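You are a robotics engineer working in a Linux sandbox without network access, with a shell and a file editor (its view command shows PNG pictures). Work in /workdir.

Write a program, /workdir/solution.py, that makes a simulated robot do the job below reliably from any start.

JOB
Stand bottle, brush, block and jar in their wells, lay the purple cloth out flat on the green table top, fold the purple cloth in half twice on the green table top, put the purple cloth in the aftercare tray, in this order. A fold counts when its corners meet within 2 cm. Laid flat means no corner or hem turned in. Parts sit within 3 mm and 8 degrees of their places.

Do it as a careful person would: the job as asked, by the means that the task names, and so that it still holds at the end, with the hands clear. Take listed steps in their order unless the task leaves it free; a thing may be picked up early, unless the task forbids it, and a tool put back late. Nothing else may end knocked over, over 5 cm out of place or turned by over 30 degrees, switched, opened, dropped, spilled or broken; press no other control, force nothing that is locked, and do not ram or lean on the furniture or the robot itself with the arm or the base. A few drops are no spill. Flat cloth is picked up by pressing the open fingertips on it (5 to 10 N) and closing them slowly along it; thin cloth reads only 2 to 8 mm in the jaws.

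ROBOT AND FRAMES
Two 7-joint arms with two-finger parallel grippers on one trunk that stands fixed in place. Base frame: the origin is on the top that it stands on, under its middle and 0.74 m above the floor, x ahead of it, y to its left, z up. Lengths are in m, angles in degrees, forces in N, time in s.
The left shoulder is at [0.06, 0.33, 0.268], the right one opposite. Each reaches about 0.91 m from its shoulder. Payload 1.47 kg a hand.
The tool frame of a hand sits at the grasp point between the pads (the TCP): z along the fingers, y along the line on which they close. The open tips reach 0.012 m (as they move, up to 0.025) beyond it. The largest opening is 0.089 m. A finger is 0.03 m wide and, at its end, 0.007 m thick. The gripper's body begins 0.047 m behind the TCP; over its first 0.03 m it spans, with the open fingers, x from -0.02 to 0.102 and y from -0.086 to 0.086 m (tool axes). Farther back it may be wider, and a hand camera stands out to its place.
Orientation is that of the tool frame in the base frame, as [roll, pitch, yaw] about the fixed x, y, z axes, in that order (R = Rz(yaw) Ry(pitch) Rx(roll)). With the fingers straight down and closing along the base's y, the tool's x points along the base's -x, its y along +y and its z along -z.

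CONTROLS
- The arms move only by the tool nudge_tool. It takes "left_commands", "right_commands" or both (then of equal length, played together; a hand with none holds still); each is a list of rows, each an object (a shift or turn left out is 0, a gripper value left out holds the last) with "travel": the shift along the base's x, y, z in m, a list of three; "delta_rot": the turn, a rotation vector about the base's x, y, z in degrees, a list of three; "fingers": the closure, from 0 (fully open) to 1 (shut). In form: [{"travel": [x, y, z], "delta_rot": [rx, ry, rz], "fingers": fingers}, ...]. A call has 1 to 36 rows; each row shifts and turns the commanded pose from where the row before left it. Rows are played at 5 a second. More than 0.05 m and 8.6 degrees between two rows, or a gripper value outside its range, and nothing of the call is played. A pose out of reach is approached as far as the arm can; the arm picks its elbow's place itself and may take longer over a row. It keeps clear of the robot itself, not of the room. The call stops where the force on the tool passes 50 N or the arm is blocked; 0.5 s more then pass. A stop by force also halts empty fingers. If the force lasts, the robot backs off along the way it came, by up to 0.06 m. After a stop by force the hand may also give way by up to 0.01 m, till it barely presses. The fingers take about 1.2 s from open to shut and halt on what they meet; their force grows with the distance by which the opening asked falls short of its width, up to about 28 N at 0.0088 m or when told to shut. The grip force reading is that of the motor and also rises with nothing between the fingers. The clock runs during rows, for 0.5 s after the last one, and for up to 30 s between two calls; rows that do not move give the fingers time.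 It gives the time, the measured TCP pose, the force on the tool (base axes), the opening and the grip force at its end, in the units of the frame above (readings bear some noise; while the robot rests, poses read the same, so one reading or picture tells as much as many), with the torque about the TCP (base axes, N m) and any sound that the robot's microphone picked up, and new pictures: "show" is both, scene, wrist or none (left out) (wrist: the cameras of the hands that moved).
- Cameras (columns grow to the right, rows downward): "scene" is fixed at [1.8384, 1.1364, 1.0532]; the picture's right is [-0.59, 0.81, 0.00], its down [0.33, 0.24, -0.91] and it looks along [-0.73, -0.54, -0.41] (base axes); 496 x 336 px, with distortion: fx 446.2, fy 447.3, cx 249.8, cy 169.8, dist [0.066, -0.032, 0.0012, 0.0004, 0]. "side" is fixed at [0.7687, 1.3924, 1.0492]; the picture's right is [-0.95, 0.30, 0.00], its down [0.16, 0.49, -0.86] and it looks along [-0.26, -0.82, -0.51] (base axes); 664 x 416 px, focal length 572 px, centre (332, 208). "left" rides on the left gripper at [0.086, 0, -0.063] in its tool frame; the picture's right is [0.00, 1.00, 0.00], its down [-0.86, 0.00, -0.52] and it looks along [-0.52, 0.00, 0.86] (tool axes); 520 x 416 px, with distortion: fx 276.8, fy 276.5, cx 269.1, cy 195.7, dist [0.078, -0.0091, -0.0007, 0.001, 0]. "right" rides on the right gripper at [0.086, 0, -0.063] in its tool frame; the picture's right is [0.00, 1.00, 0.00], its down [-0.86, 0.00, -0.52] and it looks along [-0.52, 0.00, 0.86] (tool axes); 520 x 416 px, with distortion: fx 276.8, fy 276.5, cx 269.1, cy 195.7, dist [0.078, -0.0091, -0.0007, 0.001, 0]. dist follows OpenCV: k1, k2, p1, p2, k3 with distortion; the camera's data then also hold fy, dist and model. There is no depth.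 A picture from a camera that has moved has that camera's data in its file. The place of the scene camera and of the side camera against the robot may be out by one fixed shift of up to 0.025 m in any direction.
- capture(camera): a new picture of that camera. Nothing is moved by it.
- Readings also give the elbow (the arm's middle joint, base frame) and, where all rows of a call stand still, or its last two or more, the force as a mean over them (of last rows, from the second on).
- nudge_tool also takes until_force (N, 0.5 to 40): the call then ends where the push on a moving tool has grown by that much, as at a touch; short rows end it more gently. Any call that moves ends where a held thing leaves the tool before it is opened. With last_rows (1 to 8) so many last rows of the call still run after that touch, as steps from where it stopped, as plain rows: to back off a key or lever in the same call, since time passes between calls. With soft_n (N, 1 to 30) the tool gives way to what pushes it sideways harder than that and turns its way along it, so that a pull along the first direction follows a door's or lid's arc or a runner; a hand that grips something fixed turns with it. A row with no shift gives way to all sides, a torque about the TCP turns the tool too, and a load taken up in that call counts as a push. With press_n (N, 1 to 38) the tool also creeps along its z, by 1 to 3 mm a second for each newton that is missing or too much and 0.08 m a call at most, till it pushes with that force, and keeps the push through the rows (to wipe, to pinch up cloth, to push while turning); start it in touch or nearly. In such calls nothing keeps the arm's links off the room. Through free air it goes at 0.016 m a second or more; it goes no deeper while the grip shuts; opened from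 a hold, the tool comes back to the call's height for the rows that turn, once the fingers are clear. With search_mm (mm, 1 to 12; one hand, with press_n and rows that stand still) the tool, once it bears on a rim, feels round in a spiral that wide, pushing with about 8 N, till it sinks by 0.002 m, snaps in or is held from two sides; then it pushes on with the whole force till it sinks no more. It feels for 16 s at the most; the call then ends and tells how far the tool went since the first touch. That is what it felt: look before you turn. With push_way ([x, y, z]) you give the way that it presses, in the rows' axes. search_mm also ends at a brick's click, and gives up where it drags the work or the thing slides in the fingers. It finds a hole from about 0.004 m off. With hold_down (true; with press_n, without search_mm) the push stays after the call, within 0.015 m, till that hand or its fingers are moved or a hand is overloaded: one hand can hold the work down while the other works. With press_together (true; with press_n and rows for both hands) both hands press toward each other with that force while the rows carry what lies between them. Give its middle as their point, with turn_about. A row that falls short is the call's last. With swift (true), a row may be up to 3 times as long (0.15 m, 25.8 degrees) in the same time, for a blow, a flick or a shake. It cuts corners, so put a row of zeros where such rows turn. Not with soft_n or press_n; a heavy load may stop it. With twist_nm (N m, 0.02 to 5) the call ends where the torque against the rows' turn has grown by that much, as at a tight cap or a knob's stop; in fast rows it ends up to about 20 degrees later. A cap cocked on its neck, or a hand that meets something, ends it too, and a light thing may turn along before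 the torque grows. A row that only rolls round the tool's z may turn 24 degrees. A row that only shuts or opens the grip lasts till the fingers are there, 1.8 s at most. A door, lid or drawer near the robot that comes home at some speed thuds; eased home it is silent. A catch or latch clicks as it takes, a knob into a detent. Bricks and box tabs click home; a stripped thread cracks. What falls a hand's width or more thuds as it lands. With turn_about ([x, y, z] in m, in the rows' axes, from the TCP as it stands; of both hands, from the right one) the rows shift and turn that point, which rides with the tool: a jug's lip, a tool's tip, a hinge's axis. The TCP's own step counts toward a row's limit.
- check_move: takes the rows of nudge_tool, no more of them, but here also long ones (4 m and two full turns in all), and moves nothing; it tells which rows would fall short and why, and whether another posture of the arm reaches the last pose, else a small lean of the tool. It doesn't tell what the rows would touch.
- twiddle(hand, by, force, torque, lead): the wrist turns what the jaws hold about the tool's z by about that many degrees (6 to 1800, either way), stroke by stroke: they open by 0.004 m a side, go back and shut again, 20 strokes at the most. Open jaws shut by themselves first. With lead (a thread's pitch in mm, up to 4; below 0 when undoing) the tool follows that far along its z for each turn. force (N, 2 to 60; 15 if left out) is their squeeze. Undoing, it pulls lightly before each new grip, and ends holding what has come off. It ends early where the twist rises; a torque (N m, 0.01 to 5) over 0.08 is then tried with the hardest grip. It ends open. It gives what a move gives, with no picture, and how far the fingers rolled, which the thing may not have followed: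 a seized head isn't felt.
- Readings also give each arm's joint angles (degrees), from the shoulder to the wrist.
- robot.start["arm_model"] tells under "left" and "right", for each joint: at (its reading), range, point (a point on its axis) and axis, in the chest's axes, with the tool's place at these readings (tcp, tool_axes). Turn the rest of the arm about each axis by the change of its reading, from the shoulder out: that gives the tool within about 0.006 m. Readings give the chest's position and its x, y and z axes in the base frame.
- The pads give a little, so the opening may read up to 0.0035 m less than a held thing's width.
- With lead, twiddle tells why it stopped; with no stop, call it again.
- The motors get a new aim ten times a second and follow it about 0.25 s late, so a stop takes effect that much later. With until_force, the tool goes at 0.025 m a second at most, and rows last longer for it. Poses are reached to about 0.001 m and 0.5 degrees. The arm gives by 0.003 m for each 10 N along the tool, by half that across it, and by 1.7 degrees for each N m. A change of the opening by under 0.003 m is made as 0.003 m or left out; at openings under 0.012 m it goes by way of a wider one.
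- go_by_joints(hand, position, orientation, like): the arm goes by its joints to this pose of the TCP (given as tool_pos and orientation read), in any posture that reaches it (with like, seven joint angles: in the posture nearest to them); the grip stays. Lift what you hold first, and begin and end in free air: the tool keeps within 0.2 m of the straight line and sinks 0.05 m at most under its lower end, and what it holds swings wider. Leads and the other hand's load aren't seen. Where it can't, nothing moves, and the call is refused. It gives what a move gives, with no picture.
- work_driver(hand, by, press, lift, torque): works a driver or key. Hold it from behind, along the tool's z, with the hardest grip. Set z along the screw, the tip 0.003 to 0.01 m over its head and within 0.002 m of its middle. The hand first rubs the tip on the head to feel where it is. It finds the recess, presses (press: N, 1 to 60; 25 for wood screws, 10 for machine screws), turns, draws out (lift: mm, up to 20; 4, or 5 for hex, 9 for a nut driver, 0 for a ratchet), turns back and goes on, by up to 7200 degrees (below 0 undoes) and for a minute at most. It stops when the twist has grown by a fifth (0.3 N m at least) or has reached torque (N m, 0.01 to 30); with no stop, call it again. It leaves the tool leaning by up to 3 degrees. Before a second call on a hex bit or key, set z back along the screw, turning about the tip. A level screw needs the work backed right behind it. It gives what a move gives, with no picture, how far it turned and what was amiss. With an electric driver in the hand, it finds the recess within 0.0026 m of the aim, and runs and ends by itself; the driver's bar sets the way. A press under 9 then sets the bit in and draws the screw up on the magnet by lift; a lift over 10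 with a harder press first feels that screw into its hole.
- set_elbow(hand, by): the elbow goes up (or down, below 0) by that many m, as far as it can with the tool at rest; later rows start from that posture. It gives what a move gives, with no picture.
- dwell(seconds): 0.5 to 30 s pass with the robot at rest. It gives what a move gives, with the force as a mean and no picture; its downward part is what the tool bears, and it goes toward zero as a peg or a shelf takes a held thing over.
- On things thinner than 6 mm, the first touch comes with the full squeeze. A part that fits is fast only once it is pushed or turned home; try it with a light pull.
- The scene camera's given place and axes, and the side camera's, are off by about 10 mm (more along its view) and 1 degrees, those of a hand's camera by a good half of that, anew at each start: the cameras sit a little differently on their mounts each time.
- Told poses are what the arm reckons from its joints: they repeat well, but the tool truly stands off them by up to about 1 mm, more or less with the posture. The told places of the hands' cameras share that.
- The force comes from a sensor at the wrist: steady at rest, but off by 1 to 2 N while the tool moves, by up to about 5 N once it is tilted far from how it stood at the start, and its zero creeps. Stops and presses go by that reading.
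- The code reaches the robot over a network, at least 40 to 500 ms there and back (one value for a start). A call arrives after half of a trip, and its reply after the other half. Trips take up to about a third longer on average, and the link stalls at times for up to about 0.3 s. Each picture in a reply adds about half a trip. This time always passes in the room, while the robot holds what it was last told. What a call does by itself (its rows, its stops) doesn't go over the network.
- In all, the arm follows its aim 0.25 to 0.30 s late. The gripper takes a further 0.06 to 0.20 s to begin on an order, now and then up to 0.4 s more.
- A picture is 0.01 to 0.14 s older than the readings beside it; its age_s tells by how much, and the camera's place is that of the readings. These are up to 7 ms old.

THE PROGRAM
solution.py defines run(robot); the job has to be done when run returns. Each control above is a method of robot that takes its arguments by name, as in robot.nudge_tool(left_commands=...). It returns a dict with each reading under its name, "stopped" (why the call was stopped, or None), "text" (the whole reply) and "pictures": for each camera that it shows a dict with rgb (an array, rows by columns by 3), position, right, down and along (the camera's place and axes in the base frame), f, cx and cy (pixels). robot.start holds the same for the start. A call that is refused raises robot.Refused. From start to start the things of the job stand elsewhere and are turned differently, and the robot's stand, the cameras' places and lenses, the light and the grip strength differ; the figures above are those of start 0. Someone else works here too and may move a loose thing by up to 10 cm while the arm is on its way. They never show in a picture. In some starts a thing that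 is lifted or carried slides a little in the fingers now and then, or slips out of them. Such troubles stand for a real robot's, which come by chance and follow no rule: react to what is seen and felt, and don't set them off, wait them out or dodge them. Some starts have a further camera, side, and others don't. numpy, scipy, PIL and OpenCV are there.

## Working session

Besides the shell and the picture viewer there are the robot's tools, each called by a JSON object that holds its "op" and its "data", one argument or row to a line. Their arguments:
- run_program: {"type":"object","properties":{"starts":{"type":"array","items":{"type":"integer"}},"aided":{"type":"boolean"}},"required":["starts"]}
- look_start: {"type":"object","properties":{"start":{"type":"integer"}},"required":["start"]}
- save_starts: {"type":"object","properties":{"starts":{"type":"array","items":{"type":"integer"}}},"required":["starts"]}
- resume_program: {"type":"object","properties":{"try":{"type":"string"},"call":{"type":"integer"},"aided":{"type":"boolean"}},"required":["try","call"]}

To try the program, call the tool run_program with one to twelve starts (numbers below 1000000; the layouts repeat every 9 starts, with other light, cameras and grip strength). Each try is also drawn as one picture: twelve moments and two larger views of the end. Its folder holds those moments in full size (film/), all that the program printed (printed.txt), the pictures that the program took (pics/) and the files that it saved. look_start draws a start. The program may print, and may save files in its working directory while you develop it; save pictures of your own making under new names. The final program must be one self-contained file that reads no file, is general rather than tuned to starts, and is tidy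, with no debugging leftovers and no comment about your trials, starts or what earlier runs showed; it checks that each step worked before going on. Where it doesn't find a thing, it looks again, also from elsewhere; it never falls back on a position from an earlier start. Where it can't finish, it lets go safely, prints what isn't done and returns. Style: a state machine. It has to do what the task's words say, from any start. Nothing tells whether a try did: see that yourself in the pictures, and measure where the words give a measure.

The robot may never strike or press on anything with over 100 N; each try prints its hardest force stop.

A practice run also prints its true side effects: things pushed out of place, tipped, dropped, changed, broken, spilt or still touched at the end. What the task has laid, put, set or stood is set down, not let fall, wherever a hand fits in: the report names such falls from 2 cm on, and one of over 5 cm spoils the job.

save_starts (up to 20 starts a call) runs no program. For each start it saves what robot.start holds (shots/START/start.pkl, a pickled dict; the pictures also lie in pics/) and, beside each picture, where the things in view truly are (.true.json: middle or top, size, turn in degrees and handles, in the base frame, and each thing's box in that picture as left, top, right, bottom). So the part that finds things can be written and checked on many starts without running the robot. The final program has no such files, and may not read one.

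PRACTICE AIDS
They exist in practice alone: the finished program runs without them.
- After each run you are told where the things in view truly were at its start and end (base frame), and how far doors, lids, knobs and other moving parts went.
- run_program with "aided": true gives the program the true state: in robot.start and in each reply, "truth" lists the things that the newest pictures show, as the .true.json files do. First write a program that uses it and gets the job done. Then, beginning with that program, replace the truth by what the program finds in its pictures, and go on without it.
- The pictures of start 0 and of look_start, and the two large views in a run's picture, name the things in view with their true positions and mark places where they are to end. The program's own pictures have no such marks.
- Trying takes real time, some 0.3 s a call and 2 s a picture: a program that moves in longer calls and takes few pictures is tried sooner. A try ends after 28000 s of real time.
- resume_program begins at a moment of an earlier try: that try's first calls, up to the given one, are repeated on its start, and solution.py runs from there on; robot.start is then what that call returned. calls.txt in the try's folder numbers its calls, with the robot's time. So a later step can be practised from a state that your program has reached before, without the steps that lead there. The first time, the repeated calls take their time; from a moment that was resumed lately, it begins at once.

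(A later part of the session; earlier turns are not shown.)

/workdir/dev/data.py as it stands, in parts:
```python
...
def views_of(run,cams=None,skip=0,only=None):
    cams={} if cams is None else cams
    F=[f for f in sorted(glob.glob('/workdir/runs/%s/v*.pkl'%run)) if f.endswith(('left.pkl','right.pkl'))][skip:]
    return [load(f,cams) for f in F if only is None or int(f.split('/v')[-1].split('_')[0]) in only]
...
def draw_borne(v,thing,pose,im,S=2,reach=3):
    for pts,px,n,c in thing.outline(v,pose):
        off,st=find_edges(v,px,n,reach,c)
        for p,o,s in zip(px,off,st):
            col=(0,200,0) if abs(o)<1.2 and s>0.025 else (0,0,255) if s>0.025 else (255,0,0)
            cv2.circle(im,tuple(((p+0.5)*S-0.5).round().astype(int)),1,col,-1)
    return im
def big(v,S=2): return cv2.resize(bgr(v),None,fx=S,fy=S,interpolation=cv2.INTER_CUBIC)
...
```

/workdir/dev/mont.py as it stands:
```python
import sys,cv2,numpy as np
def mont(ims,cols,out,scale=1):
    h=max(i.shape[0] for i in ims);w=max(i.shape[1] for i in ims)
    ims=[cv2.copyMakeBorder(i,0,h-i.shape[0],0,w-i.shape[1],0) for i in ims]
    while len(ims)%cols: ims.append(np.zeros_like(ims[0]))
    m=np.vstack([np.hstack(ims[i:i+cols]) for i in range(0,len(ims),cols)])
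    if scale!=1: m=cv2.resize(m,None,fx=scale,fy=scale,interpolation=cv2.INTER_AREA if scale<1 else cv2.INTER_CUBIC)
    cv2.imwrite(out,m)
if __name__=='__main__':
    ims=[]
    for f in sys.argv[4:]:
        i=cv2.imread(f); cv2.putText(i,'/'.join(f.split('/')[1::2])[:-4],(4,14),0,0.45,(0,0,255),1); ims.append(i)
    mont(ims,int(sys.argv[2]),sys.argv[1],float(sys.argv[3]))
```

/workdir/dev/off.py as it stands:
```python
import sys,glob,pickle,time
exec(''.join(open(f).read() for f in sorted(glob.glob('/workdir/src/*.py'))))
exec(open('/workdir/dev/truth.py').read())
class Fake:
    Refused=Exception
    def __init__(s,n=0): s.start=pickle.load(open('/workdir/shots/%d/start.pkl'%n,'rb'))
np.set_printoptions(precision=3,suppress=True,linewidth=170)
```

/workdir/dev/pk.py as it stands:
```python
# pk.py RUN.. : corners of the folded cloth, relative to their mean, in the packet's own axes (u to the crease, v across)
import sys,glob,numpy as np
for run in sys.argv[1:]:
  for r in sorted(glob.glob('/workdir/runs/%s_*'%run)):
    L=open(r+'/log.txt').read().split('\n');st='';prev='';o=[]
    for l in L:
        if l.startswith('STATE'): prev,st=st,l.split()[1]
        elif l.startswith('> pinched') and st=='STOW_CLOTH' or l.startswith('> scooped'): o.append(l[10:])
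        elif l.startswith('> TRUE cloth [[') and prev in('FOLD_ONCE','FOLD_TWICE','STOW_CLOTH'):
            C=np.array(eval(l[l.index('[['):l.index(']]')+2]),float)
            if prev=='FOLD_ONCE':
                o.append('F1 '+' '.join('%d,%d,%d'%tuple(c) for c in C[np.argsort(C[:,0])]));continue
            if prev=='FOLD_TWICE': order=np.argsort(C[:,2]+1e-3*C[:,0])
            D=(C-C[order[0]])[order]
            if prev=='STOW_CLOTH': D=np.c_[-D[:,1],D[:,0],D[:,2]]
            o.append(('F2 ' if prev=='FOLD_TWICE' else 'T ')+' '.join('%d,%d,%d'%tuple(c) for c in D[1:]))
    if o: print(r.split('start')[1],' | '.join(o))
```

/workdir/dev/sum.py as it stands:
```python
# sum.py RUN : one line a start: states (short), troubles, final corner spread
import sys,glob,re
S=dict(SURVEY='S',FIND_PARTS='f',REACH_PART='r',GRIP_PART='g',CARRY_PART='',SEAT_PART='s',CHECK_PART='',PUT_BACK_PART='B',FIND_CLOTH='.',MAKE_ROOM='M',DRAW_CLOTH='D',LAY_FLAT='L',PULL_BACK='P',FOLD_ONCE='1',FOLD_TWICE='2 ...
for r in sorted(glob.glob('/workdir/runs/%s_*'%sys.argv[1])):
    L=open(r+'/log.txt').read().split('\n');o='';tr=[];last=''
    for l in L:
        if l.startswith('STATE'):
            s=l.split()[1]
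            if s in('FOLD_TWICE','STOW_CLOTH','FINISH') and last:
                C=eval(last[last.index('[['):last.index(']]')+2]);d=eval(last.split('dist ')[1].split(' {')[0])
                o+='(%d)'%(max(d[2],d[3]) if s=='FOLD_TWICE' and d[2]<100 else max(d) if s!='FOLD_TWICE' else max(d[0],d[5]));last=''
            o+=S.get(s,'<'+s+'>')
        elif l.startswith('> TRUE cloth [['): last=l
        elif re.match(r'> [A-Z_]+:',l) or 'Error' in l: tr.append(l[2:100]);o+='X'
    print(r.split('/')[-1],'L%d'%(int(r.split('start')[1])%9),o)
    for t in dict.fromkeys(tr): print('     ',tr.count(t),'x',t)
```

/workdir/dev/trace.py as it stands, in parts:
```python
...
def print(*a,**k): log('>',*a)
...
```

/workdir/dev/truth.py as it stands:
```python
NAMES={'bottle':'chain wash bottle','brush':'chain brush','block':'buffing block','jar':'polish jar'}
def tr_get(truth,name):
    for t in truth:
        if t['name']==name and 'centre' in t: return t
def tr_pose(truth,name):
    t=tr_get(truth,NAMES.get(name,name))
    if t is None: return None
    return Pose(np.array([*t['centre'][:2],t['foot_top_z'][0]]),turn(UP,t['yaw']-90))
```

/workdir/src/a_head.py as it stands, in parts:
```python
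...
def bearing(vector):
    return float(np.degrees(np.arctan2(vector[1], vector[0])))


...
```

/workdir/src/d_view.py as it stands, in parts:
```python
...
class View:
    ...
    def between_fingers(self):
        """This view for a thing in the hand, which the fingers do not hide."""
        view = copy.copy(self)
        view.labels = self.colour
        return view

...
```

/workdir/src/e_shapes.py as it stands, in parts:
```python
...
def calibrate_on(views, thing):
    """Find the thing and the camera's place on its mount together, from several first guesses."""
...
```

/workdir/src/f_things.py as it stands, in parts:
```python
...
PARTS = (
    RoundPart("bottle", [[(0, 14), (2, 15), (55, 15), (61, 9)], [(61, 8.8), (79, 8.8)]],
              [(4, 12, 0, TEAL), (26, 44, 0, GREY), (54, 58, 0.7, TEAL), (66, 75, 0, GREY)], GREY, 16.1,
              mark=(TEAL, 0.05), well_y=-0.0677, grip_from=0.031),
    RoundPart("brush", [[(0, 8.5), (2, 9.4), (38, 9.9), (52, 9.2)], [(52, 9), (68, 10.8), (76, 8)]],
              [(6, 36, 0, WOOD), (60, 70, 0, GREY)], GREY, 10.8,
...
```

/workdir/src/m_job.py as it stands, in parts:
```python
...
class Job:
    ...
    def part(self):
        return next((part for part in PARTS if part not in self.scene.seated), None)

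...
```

```bash
cd /workdir; python3 dev/sum.py 074; python3 dev/pk.py 074
```

```text
074_start45 L0 Srgsrgsrgsrgsf.MD.L.P.1.(8)2.(14)Tc(14)!
074_start46 L1 Srgsrgsrgsrgsf.MD.LX.LX.LX.LX.LX.L(227)!
      5 x LAY_FLAT: the arms cannot take this together
074_start47 L2 SrgsrgsrgXfrXfrXfrXfrXfrXfrXfrXfrXfrXfrXfrXfrXfrXfrXfrXfrXfrXfr!
      1 x CARRY_PART: stopped in row 6 (right hand): the held thing left the tool; the commanded pose is now
      17 x REACH_PART: no clear way to move the block
074_start48 L3 Srgsrgsrgsrrgsf.MD.L.P.1.(10)2.(17)Tc(7)!
074_start49 L4 Srgsrgsrgsrgsf.MD.L.P.1.(6)2.(15)Tc(10)!
074_start50 L5 SrgsrgsrgsXBfrgsrgsf.MD.L.P.1.(6)2.(12)Tc(8)!
      1 x SEAT_PART: the tray is not where it was
074_start51 L6 Srgsrgsrgsrgsf.MD.L.P.1.(7)2.(13)Tc(25)!
074_start52 L7 Srgsrgsrgsrgsf.MD.L.P.1.(6)2.(19)Tc(10)!
074_start53 L8 Srgsrgsrgsrgsf.MD.L.P.1.(6)2.(14)Tc(12)!
074_start54 L0 Sfrgsrgsrgsrgsf.MD.L.P.1.(7)2.(11)Tc(9)!
074_start55 L1 Srgsrgsrgsrgsf.MD.L.P.1.(9)2.(15)Tc(13)!
074_start56 L2 SrgsXBfrXfrXfrXfrXfrXfrXfrXfrXfrXfrXfrXfrXfrXfrXfrXfrXfrXfrXfrXfr!
      1 x SEAT_PART: the bottle does not go into its well
      19 x REACH_PART: no clear way to move the bottle
45 F1 280,-157,3 281,-153,1 557,-157,3 560,-155,-4 | [0.0026, 0.0026] | F2 -4,-4,2 -8,-5,3 5,-9,5 | [0.005] | T -1,-5,2 -3,-7,4 9,-9,5
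48 F1 277,-131,3 283,-128,1 554,-133,3 559,-129,-5 | [0.0029, 0.0029] | F2 -17,-1,1 -6,-3,2 -11,-1,5 | [0.0055] | T -5,-4,3 -1,-5,2 2,-3,5
49 F1 278,-141,2 283,-138,1 556,-144,2 558,-141,-3 | [0.0027, 0.0024] | F2 -5,-3,2 -15,1,3 -5,0,5 | [0.0065] | T -6,-4,2 -10,-1,3 0,-3,5
50 F1 277,-131,3 281,-127,1 556,-132,2 558,-129,-3 | [0.0029, 0.0032] | F2 -11,4,2 -4,-3,2 -5,2,7 | [0.0044] | T -7,3,3 -4,-4,2 0,2,6
51 F1 279,-165,4 281,-159,1 555,-165,2 557,-164,-3 | [0.0024, 0.0029] | F2 2,-11,2 -5,0,4 6,-6,6 | [0.0072] | T 0,-11,3 -4,-2,5 18,-13,6
52 F1 278,-165,4 282,-163,1 556,-165,3 558,-163,-2 | [0.0029, 0.0029] | F2 -19,1,2 -5,-2,2 -10,-1,5 | [0.0055] | T -8,0,4 -2,-3,3 2,-1,5
53 F1 278,-152,5 282,-149,1 556,-152,2 558,-151,-2 | [0.0027, 0.0027] | F2 -6,-3,2 -12,-5,4 -1,-8,5 | [0.0048] | T -3,-4,2 -3,-7,4 6,-9,5
54 F1 280,-159,3 284,-154,1 558,-157,2 559,-156,-4 | [0.0028, 0.0028] | F2 -3,-6,2 -7,-2,4 3,-6,6 | [0.0048] | T -2,-6,2 -3,-2,4 6,-4,5
55 F1 279,-142,5 282,-139,1 556,-146,3 558,-143,-5 | [0.003, 0.0022] | F2 -6,-4,3 -12,8,4 -3,6,6 | [0.0044] | T -3,-6,3 -7,6,4 2,4,6
```

```bash
cd /workdir && sed -n '/STATE REACH_PART/,$p' runs/074_start56/log.txt | head -48 | sed 's/ q\[[^]]*\]//g' | cut -c1-200; grep -i -E "side|someone|moved" runs/074_start56/*.txt | grep -v log.txt | head -5 | cut -c1-200
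```

```text
STATE REACH_PART 37.5 n 16
  #17 46s go_by  r p[0.3834, -0.0486, 0.5326] F[0.1, -0.7, 0.2] w0.0887  
  #18 48s go_by  r p[0.4765, -0.2197, 0.7331] F[0.0, -1.1, 0.2] w0.0887  
  #19 51s go_by  r p[0.5537, -0.357, 0.4719] F[0.0, -0.7, 0.1] w0.0887  
  #20 54s go_by  r p[0.3596, -0.1561, 0.1694] F[0.2, -0.3, -0.1] w0.0887  
  #21 56s nudge  r p[0.3602, -0.1561, 0.1242] F[0.0, -0.1, 0.3] w0.0800  
  #22 capture right REACH_PART
  cpu 3.4
STATE GRIP_PART 55.7 n 22
  #23 58s nudge  r p[0.3596, -0.1554, 0.1242] F[0.2, -0.1, 0.1] w0.0461  
  #24 63s nudge {'until_force': 6} r p[0.3596, -0.155, 0.0593] F[-0.1, -0.2, -0.2] w0.0461  
  #25 66s nudge  r p[0.3595, -0.155, 0.0593] F[-0.2, -0.2, -0.1] w0.0296  
  #26 capture right GRIP_PART
> foot 0.31 51 [ 0.0011 -0.0006  0.    ]
> in hand [0.49, 0.51]
STATE CARRY_PART 65.5 n 26
  #27 68s nudge  r p[0.36, -0.1552, 0.0984] F[0.0, -0.1, -0.5] w0.0296  
  #28 72s nudge  r p[0.2637, -0.4418, 0.0955] F[0.0, 0.2, -0.5] w0.0296  
STATE SEAT_PART 72.1 n 28
  #29 capture right SEAT_PART
> in hand [0.86, 0.79]
> slide [-0.0069 -0.0002  0.0027] [0.0035 8.1226 0.0132]
> foot 0.5 48 [-0.0002  0.001   0.    ]
> well 0.97 145 [-0.      0.0002  0.    ]
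> TRUE bottle err of held-seat (mm) [-1.  -7.3  0.2]
> step [-0.0004 -0.0006 -0.0311] [ 8.1194 -0.229   0.2961]
  #30 75s nudge  r p[0.2642, -0.4422, 0.0918] F[-0.1, -0.1, -0.5] w0.0296  
  #31 77s nudge {'until_force': 5} r p[0.2635, -0.4424, 0.0849] F[-0.5, -0.2, 0.4] w0.0296 STOP stopped in row 5 (right hand): the force on the tool changed by as much as was asked 
  #32 83s nudge {'press_n': 6, 'search_mm': 4, 'push_way': [0, 0, -1]} r p[0.2654, -0.4434, 0.0696] F[0.0, -0.2, 0.3] w0.0296 STOP stopped in row 5 (right hand): it sank and bears again, or is held fr
  #33 86s nudge  r p[0.2634, -0.4425, 0.0956] F[0.0, -0.1, -2.6] w0.0296  
> SEAT_PART: the bottle does not go into its well
STATE PUT_BACK_PART 85.5 n 33
  #34 90s nudge  r p[0.3593, -0.1565, 0.0984] F[-0.1, -0.3, -0.8] w0.0296  
  #35 92s nudge {'until_force': 5} r p[0.3591, -0.1565, 0.0852] F[-0.5, -0.1, 1.0] w0.0296 STOP stopped in row 6 (right hand): the force on the tool changed by as much as was asked 
  #36 94s nudge  r p[0.3591, -0.1565, 0.0852] F[-0.2, -0.2, -0.1] w0.0415  
  #37 96s nudge  r p[0.359, -0.1567, 0.1848] F[-0.3, -0.3, -0.2] w0.0415  
STATE FIND_PARTS 96.2 n 37
  #38 100s go_by  r p[0.6194, -0.242, 0.3633] F[0.1, -0.3, 0.0] w0.0415  
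  #39 102s go_by  r p[0.3478, -0.3799, 0.2365] F[0.3, -0.3, 0.1] w0.0415  
  #40 104s nudge  r p[0.3486, -0.3796, 0.2363] F[0.0, -0.2, 0.1] w0.0884  
  #41 capture right FIND_PARTS
  #42 107s nudge  r p[0.4149, -0.2332, 0.2357] F[0.0, -0.2, -0.2] w0.0884  
  #43 capture right FIND_PARTS
> sits bottle 0.36 0.11 [ 0.0004  0.0011 -0.0029]
> sits brush 0.35 0.23 [ 0.0019  0.0011 -0.0044]
> sits block 0.35 0.15 [ 0.0024 -0.0004 -0.0033]
> sits jar 0.52 0.17 [ 0.0006  0.0012 -0.0016]
  #44 110s nudge  r p[0.3983, -0.1992, 0.3289] F[0.0, -0.1, -0.2] w0.0884  
```

View /workdir/runs/074_start56/film.png

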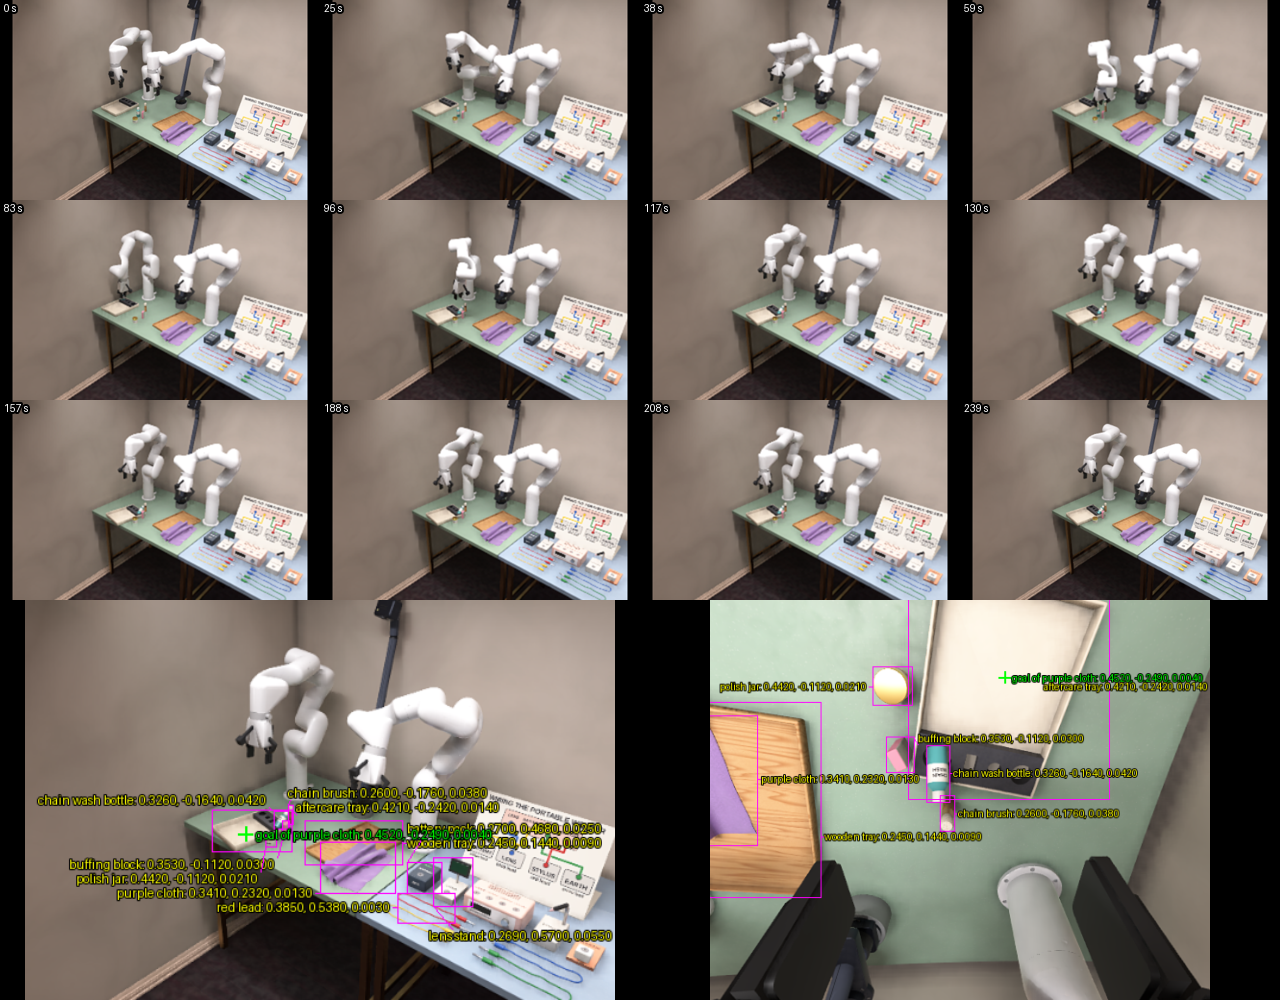

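```bash
cd /workdir && cat src/g_plan.py; cat > dev/t_h1.py <<'E'
exec(open('/workdir/dev/data.py').read())
run=sys.argv[1];part=[p for p in PARTS if p.name==sys.argv[2]][0]
cams={};V={v.n:v for v in views_of(run,cams)}
S=[v for v in V.values() if v.hand=='right' and v.tag=='SURVEY'][:2];calibrate_on(S,Tray);print(S[0].camera.mount)
ims=[]
for n in map(int,sys.argv[3:]):
    v=V[n];t=tr_get(v.truth,NAMES[part.name]);print(n,t and {k:t[k] for k in t if k not in('name','box')},v.tool.p,bearing(v.tool.R[:,0]))
    im=big(v,2)
    if t:
        pose=tr_pose(v.truth,part.name);draw_borne(v.between_fingers(),part,pose,im)
    ims.append(im[200:832,200:840])
cv2.imwrite('/workdir/tmp/m.png',np.hstack(ims))
E
python3 dev/t_h1.py 074_start56 bottle 22 26 29
```

```text
# ---------------------------------------------------------------- planning a part's transfer

@dataclass(frozen=True, eq=False)
class Transfer:
    """How the right hand takes a part from `pick` to `place`."""
    pick: Pose
    place: Pose
    grasp: Pose
    width: float
    way: list = field(default_factory=list)
    posture: np.ndarray = None

    @property
    def hover(self):
        return self.pick.raised(max(0.065, 0.115 - self.pick.p[2]))


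def grasp_on(part, yaw, tilt):
    """The hand's pose on an upright part, in the part's frame, and the part's width there."""
    R = hand_axes(yaw, tilt)
    width = part.size[1] if abs(R[1, 1]) > 0.5 else part.size[0]
    fingertip = finger_points(width)[:5].mean(0) * UP
    lowest = (finger_points(width) @ R.T)[:, 2].min()
    pad = R @ (fingertip - 0.008 * UP)
    return Pose(np.array([-pad[0], -pad[1], part.grip_from - lowest]), R), width


def carrying_way(start, end, grasp, part, width, obstacles):
    """Waypoints from above one place to above another: low where there is room, else over the top."""
    def raised_to(pose, foot_z):
        return pose.raised(foot_z - (pose @ grasp.inverse()).apply(part.corners)[:, 2].min())

    def room(way):
        poses = sample_path(way)
        load = np.vstack([(pose @ grasp.inverse()).apply(part.corners) for pose in poses])
        return min([hand_clearance(poses, width, obstacles)] + [b.distance(load).min() for b in obstacles])

    first, last = raised_to(start, 0.04), raised_to(end, 0.04)
    enough = min(0.01, room([first, first]) - 0.001, room([last, last]) - 0.001)
    middle = first.toward(last, 0.5)
    ways = [[first, last]] + [[first, middle.shifted(reach * heading(angle)), last]
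                              for reach in (0.05, 0.1) for angle in range(0, 360, 45)]
    over = [raised_to(start, 0.095), raised_to(end, 0.095)]
    return next((way for way in ways if room(way) > enough), [first, *over, last])


def stands(pose):
    return pose.R[2, 2] > 0.9


def facings(part, pose, goal, yaw):
    """Poses that look the same as the part's, and what turning the part from each would cost."""
    if not part.round:
        flips = [Pose(0 * UP, np.eye(3)), Pose(part.size[2] * UP, turn((1, 0, 0), 180))]
        alike = [pose @ flip @ Pose(0 * UP, turn(UP, spin)) for flip in flips for spin in (0, 180)]
        return [(facing, np.linalg.norm(facing.turn_to(goal)) / 120) for facing in alike]
    if stands(pose):
        return [(Pose(pose.p, turn(UP, spin) @ goal.R), abs(spin) / 120)
                for spin in (0, -20, 20, -45, 45, -70, 70, -90, 90)]
    alike = [Pose(pose.p, pose.R @ turn(UP, side - yaw)) for side in (-90, 90)]
    return [(facing, np.linalg.norm(facing.turn_to(goal)) / 120) for facing in alike]


def plan_transfer(rig, part, pose, goal, obstacles):
    """Choose a grasp and an arm posture that suit both where the part is and its well."""
    def gap(at, opening):
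        return hand_clearance([at, at.raised(0.03)], opening, obstacles)

    options = []
    tilts = (0, -15, 15, -30, 30, 42) if stands(pose) else (-42, -35, 48, 55)
    for yaw, tilt in itertools.product(range(0, 360, 15 if part.round else 90), tilts):
        grasp, width = grasp_on(part, yaw, tilt)
        place_gap = gap(goal @ grasp, width + 0.008)
        for facing, effort in facings(part, pose, goal, yaw) if place_gap > 0.002 else ():
            pick = facing @ grasp
            if pick.R[2, 2] > -0.5 or abs(pick.R[2, 1]) > 0.2:
                continue
            pick = pick.raised(max(0, 0.002 - pick.apply(finger_points(width))[:, 2].min()))
            pick_gap, held = gap(pick, width + 0.016), facing.inverse() @ pick
            if pick_gap > 0.002:
                cost = (abs(tilt + 3) / 30 + effort + 60 * max(0, 0.014 - pick_gap)
                        + 150 * max(0, 0.012 - place_gap) + abs(wrap(yaw - 240)) / 400)
                options.append((cost, Transfer(pick, goal @ held, held, width)))
    return choose_transfer(rig, part, options, obstacles)


def choose_transfer(rig, part, options, obstacles):
    """The cheapest option that the arm can carry out with a margin."""
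    arm, known, best = rig.arms["right"], {}, (np.inf, None)

    def margin_at(pose):
        key = (*pose.p.round(3), *pose.R.round(1).ravel())
        if key not in known:
            known[key] = np.max(arm.margin(arm.postures(pose, 60)), initial=-1.0)
        return known[key]

    for cost, option in sorted(options, key=lambda entry: entry[0]):
        if cost > best[0] - 0.3:
            break
        if any(cost + tightness(margin_at(pose)) > best[0] - 0.3 for pose in (option.place, option.pick)):
            continue
        way = carrying_way(option.pick, option.place, option.grasp, part, option.width, obstacles)
        above = option.hover.raised(max(0, rig.HIGH - option.hover.p[2]))
        posture, margin = rig.best_posture(
            "right", [above, option.pick, *way, option.place, option.place.raised(0.1)])
        if cost + tightness(margin) < best[0]:
            best = cost + tightness(margin), replace(option, way=way, posture=posture)
    if best[1] is None:
        raise Trouble(f"no clear way to move the {part.name}")
    return best[1]


def tightness(margin):
    return np.inf if margin < 0.002 else 100 * max(0.0, 0.025 - margin)


[-0.    -0.003  0.004 -0.294  1.195  0.483]
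22 {'centre': [0.359, -0.16, 0.04], 'size': [0.03, 0.03, 0.079], 'yaw': 76.0, 'tilt': 0, 'foot_top_z': [0.0, 0.079]} [ 0.36  -0.156  0.124] 88.5
26 {'centre': [0.359, -0.16, 0.04], 'size': [0.03, 0.03, 0.079], 'yaw': 76.0, 'tilt': 0, 'foot_top_z': [0.0, 0.079]} [ 0.359 -0.155  0.059] 88.5
29 {'centre': [0.264, -0.447, 0.076], 'size': [0.03, 0.03, 0.079], 'yaw': 76.0, 'tilt': 0, 'foot_top_z': [0.036, 0.115]} [ 0.264 -0.442  0.096] 88.5
```

View /workdir/tmp/m.png

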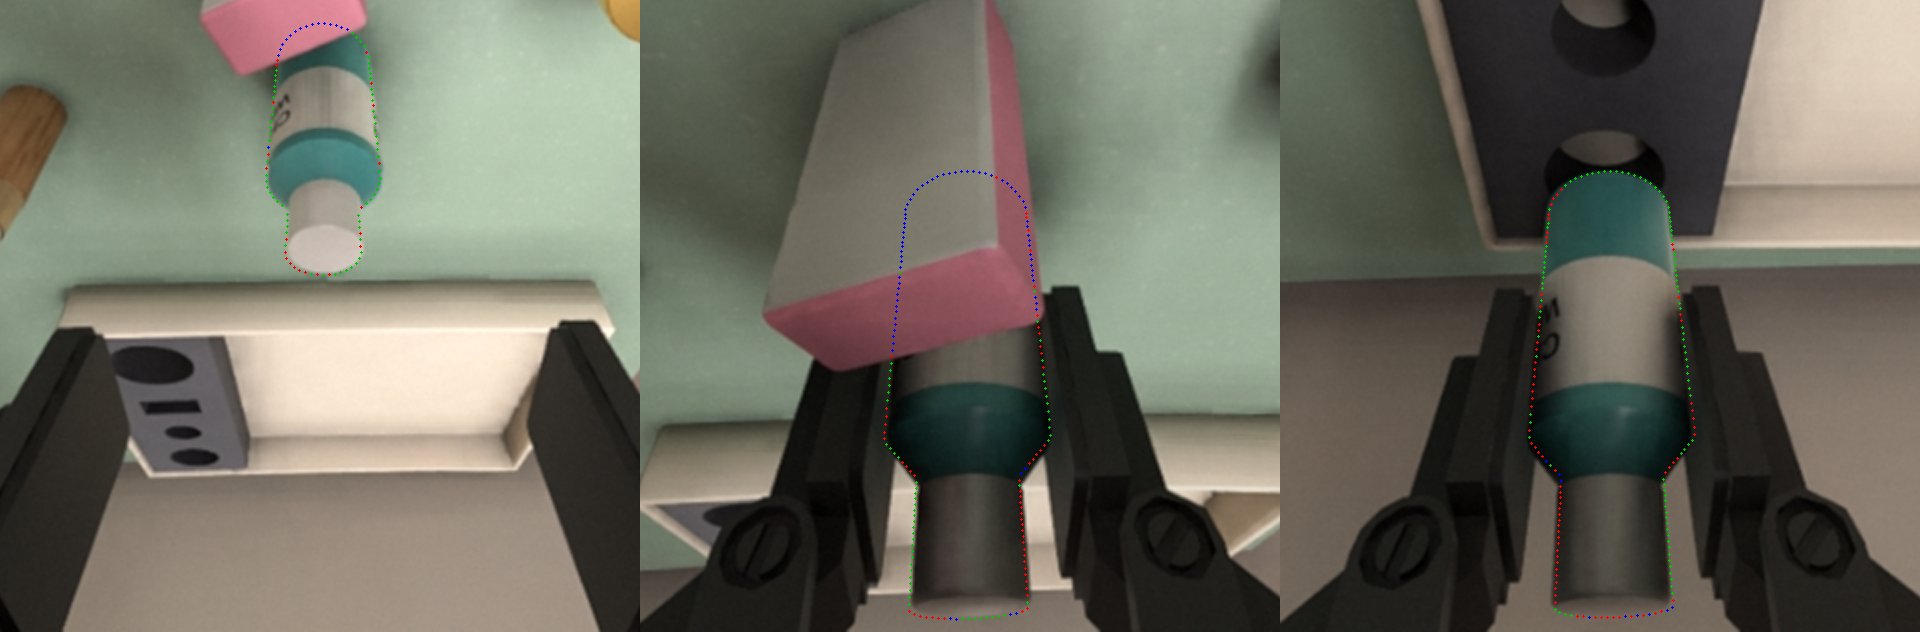

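```bash
cd /workdir && sed -n '1,75p' src/b_arm.py; sed -n '/^class View/,$p' src/d_view.py; cat dev/off.py
```

```text
# ---------------------------------------------------------------- the arms' shape and joints

# The things on the table to the left, and the sign that stands at its back.
NEXT_TABLE = (Box(Pose(np.array([0.2, 0.9, 0.0]), np.eye(3)), (0.8, 1.0, 0.12)),
              Box(Pose(np.array([-0.1, 1.0, 0.0]), np.eye(3)), (0.3, 1.0, 0.34)))


def tip_reach(opening):
    """How far the fingertips stand beyond the TCP; the linkage swings on an arc."""
    return np.sqrt(0.0547 ** 2 - (opening / 2 - 0.0095) ** 2) - 0.030


def block_points(xs, ys, zs):
    return np.array(list(itertools.product(xs, ys, zs)), float)


def finger_points(opening):
    """Points on the fingers, in the tool frame."""
    half, tip = opening / 2, tip_reach(opening)
    across = np.linspace(-0.015, 0.015, 5)
    one = np.vstack([
        block_points(across, (half, half + 0.007), (tip,)),
        block_points(across, (half, half + 0.014), tip - np.array([0.01, 0.02, 0.03, 0.04]))])
    return np.vstack([one, one * (1, -1, 1)])


def housing_points(opening):
    """Points on the knuckles, the gripper's body and its camera, in the tool frame."""
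    half, tip = opening / 2, tip_reach(opening)
    knuckle = np.linspace((0, half + 0.018, tip - 0.045), (0, 0.056 + 0.7 * half, tip - 0.075), 4)
    knuckles = [(knuckle + (x, 0, 0)) * (1, side, 1) for x in (-0.01, 0.01) for side in (-1, 1)]
    return np.vstack(knuckles + [
        block_points((-0.027, 0, 0.027), np.linspace(-0.052, 0.052, 6), (-0.047,)),
        block_points((-0.035, 0.035), (-0.05, 0, 0.05), (-0.09, -0.14)),
        block_points((-0.058,), (-0.018, 0, 0.018), (-0.08, -0.125)),
        block_points((0.075, 0.093), (-0.02, 0, 0.02), (-0.055,)),
        block_points((0.11,), (-0.02, 0, 0.02), (-0.08,))])


def hand_clearance(poses, opening, obstacles):
    """The least gap between the hand at these poses and the obstacles, table and side wall."""
    fingers = np.vstack([pose.apply(finger_points(opening)) for pose in poses])
    housing = np.vstack([pose.apply(housing_points(opening)) for pose in poses])
    points = np.vstack([fingers, housing])
    gaps = [housing[:, 2].min(), points[:, 1].min() - SIDE_WALL_Y]
    return min(gaps + [box.distance(points).min() for box in obstacles])


class Arm:
    """Forward and inverse kinematics and clearances; all methods take batches of postures."""

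    RADII = np.array([0.07, 0.07, 0.07, 0.08, 0.05, 0.055, 0.05, 0.05, 0.055, 0.045, 0.045, 0.045,
                      0.055, 0.045, 0.03, 0.02, 0.02, 0.025])
    HAND_BALLS = np.array([[0, 0, -0.11], [0, 0, -0.05], [0.09, 0, -0.075],
                           [0, 0.055, -0.055], [0, -0.055, -0.055], [0, 0, 0]])
    FOREARM = 6

    def __init__(self, model, chest):
        self.rest = np.array(model["at"], float)
        self.range = np.array(model["range"], float)
        self.points = chest.apply(model["point"])
        self.axes = unit(np.array(model["axis"], float) @ chest.R.T)
        tool = Rotation.from_matrix(np.array(model["tool_axes"], float).T).as_matrix()
        self.tool = chest @ Pose(np.array(model["tcp"], float), tool)
        self.cross = np.array([np.cross(np.eye(3), axis) for axis in self.axes])
        self.shoulder = self.points[0]

    def forward(self, q):
        """TCP positions, tool axes, and each joint's point and axis."""
        angles = np.radians(q - self.rest)[..., None, None]
        R, t = np.tile(np.eye(3), (len(q), 1, 1)), np.zeros((len(q), 3))
        points, axes = [], []
        for i, K in enumerate(self.cross):
            points.append(R @ self.points[i] + t)
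            axes.append(R @ self.axes[i])
class View:
    """A hand camera's picture, with a colour label for each pixel."""

    def __init__(self, picture, camera, tool, opening):
        self.rgb = np.asarray(picture["rgb"])
        self.camera, self.tool, self.opening = camera, tool, opening
        self.focal = np.array([picture["f"], picture.get("fy", picture["f"])], float)
        self.centre = np.array([picture["cx"], picture["cy"]], float)
        self.lens = np.array(picture.get("dist", [0.0] * 5), float)
        self.smooth = cv2.GaussianBlur(self.rgb.astype(np.float32), (0, 0), 0.8)
        self.tint, self.colour, fingers = self.colours()
        self.labels = np.where(fingers, HIDDEN, self.colour)

    @property
    def pose(self):
        return self.tool @ self.camera.seat.nudged(self.camera.mount)

    def project(self, points):
        local = self.pose.local(points)
        depth = np.maximum(local[..., 2], 1e-3)
        x, y = np.clip(local[..., 0] / depth, -9, 9), np.clip(local[..., 1] / depth, -9, 9)
        k1, k2, p1, p2, k3 = self.lens
        r2 = x * x + y * y
        near = np.minimum(r2, 2.0)
        gain = 1 + near * (k1 + near * (k2 + near * k3))
        bent = np.stack([x * gain + 2 * p1 * x * y + p2 * (r2 + 2 * x * x),
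                         y * gain + p1 * (r2 + 2 * y * y) + 2 * p2 * x * y], -1)
        return bent * self.focal + self.centre

    def on_plane(self, pixels, z):
        """Where the rays through these pixels meet the level plane at height z."""
        matrix = np.array([[self.focal[0], 0, self.centre[0]], [0, self.focal[1], self.centre[1]], UP])
        flat = cv2.undistortPoints(np.asarray(pixels, float).reshape(-1, 1, 2), matrix, self.lens)[:, 0]
        rays = np.c_[flat, np.ones(len(flat))] @ self.pose.R.T
        return self.pose.p + rays * ((z - self.pose.p[2]) / np.minimum(rays[:, 2], -1e-3))[:, None]

    def label_at(self, pixels):
        column, row = np.round(pixels[..., 0]).astype(int), np.round(pixels[..., 1]).astype(int)
        height, width = self.labels.shape
        inside = (column >= 0) & (column < width) & (row >= 0) & (row < height)
        return np.where(inside, self.labels[row.clip(0, height - 1), column.clip(0, width - 1)], HIDDEN)

    def without(self, bodies):
        """This view with the convex bodies, each given by points, counted as hiding what is behind."""
        hidden = np.zeros(self.labels.shape, np.uint8)
        for points in bodies:
            points = points[self.pose.local(points)[:, 2] > 0.01]
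            if len(points):
                cv2.fillConvexPoly(hidden, cv2.convexHull(self.project(points).astype(np.int32)), 1)
        view = copy.copy(self)
        view.labels = np.where(cv2.dilate(hidden, np.ones((5, 5))) > 0, HIDDEN, self.labels)
        return view

    def between_fingers(self):
        """This view for a thing in the hand, which the fingers do not hide."""
        view = copy.copy(self)
        view.labels = self.colour
        return view

    def colours(self):
        logs = np.log(self.smooth + 6)
        tint, light = logs[..., (0, 2)] - logs[..., 1:2], logs[..., 1]
        if self.camera.tint is None:
            self.camera.tint = self.table_tint(tint, light)
        tint = tint - self.camera.tint
        nearest = np.argmin([((tint - typical) ** 2).sum(-1) for _, typical in TINTS], 0)
        labels = np.array([label for label, _ in TINTS])[nearest]
        labels[(labels == TABLE) & (self.smooth[..., 0] > 246)] = PALE
        lit = (labels == TABLE) & (light > np.median(light) - 0.6)
        usual = np.median(light[lit]) if lit.mean() > 0.02 else np.median(light)
        slate = np.linalg.norm(tint - (0.13, 0.16), axis=-1) < 0.07
        labels[(labels == PALE) & (light < usual - np.where(slate, 0.35, 0.7))] = DARK
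        labels[(labels & (PINK | PURPLE) > 0) & (light < usual - 0.9) & (tint.sum(-1) < 0.65)] = DARK
        return tint, labels, self.fingers(light < usual - 1.0)

    def table_tint(self, tint, light):
        """The commonest tint of the bright pixels that show the table's plane."""
        grid = block_points(np.linspace(*TABLE_X, 70), np.linspace(*TABLE_Y, 90), (0,))
        column, row = np.round(self.project(grid)).astype(int).T
        seen = (column >= 0) & (column < light.shape[1]) & (row >= 0) & (row < light.shape[0])
        samples = tint[row[seen], column[seen]][light[row[seen], column[seen]] > np.median(light) - 0.3]
        usual = np.array([-0.1, -0.14])
        for reach in (0.14, 0.1, 0.07):
            usual = np.median(samples[np.linalg.norm(samples - usual, axis=1) < reach], 0)
        return usual

    def fingers(self, black):
        """The pixels that the hand's own fingers hide."""
        half, tip = self.opening / 2, tip_reach(self.opening)
        zone = np.zeros(black.shape, np.uint8)
        for side in (-1, 1):
            pad = block_points((-0.016, 0.016), (half, half + 0.009), (tip,))
            root = block_points((-0.016, 0.016), (half, half + 0.035), (tip - 0.04, tip - 0.07))
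            corners = self.project(self.tool.apply(np.vstack([pad, root]) * (1, side, 1)))
            cv2.fillConvexPoly(zone, cv2.convexHull(corners.astype(np.int32)), 1)
        core = cv2.erode(zone, np.ones((25, 25))) > 0
        rim = (cv2.dilate(zone, np.ones((31, 31))) > 0) & black
        return cv2.dilate((core | rim).astype(np.uint8), np.ones((7, 7))) > 0


import sys,glob,pickle,time
exec(''.join(open(f).read() for f in sorted(glob.glob('/workdir/src/*.py'))))
exec(open('/workdir/dev/truth.py').read())
class Fake:
    Refused=Exception
    def __init__(s,n=0): s.start=pickle.load(open('/workdir/shots/%d/start.pkl'%n,'rb'))
np.set_printoptions(precision=3,suppress=True,linewidth=170)
```

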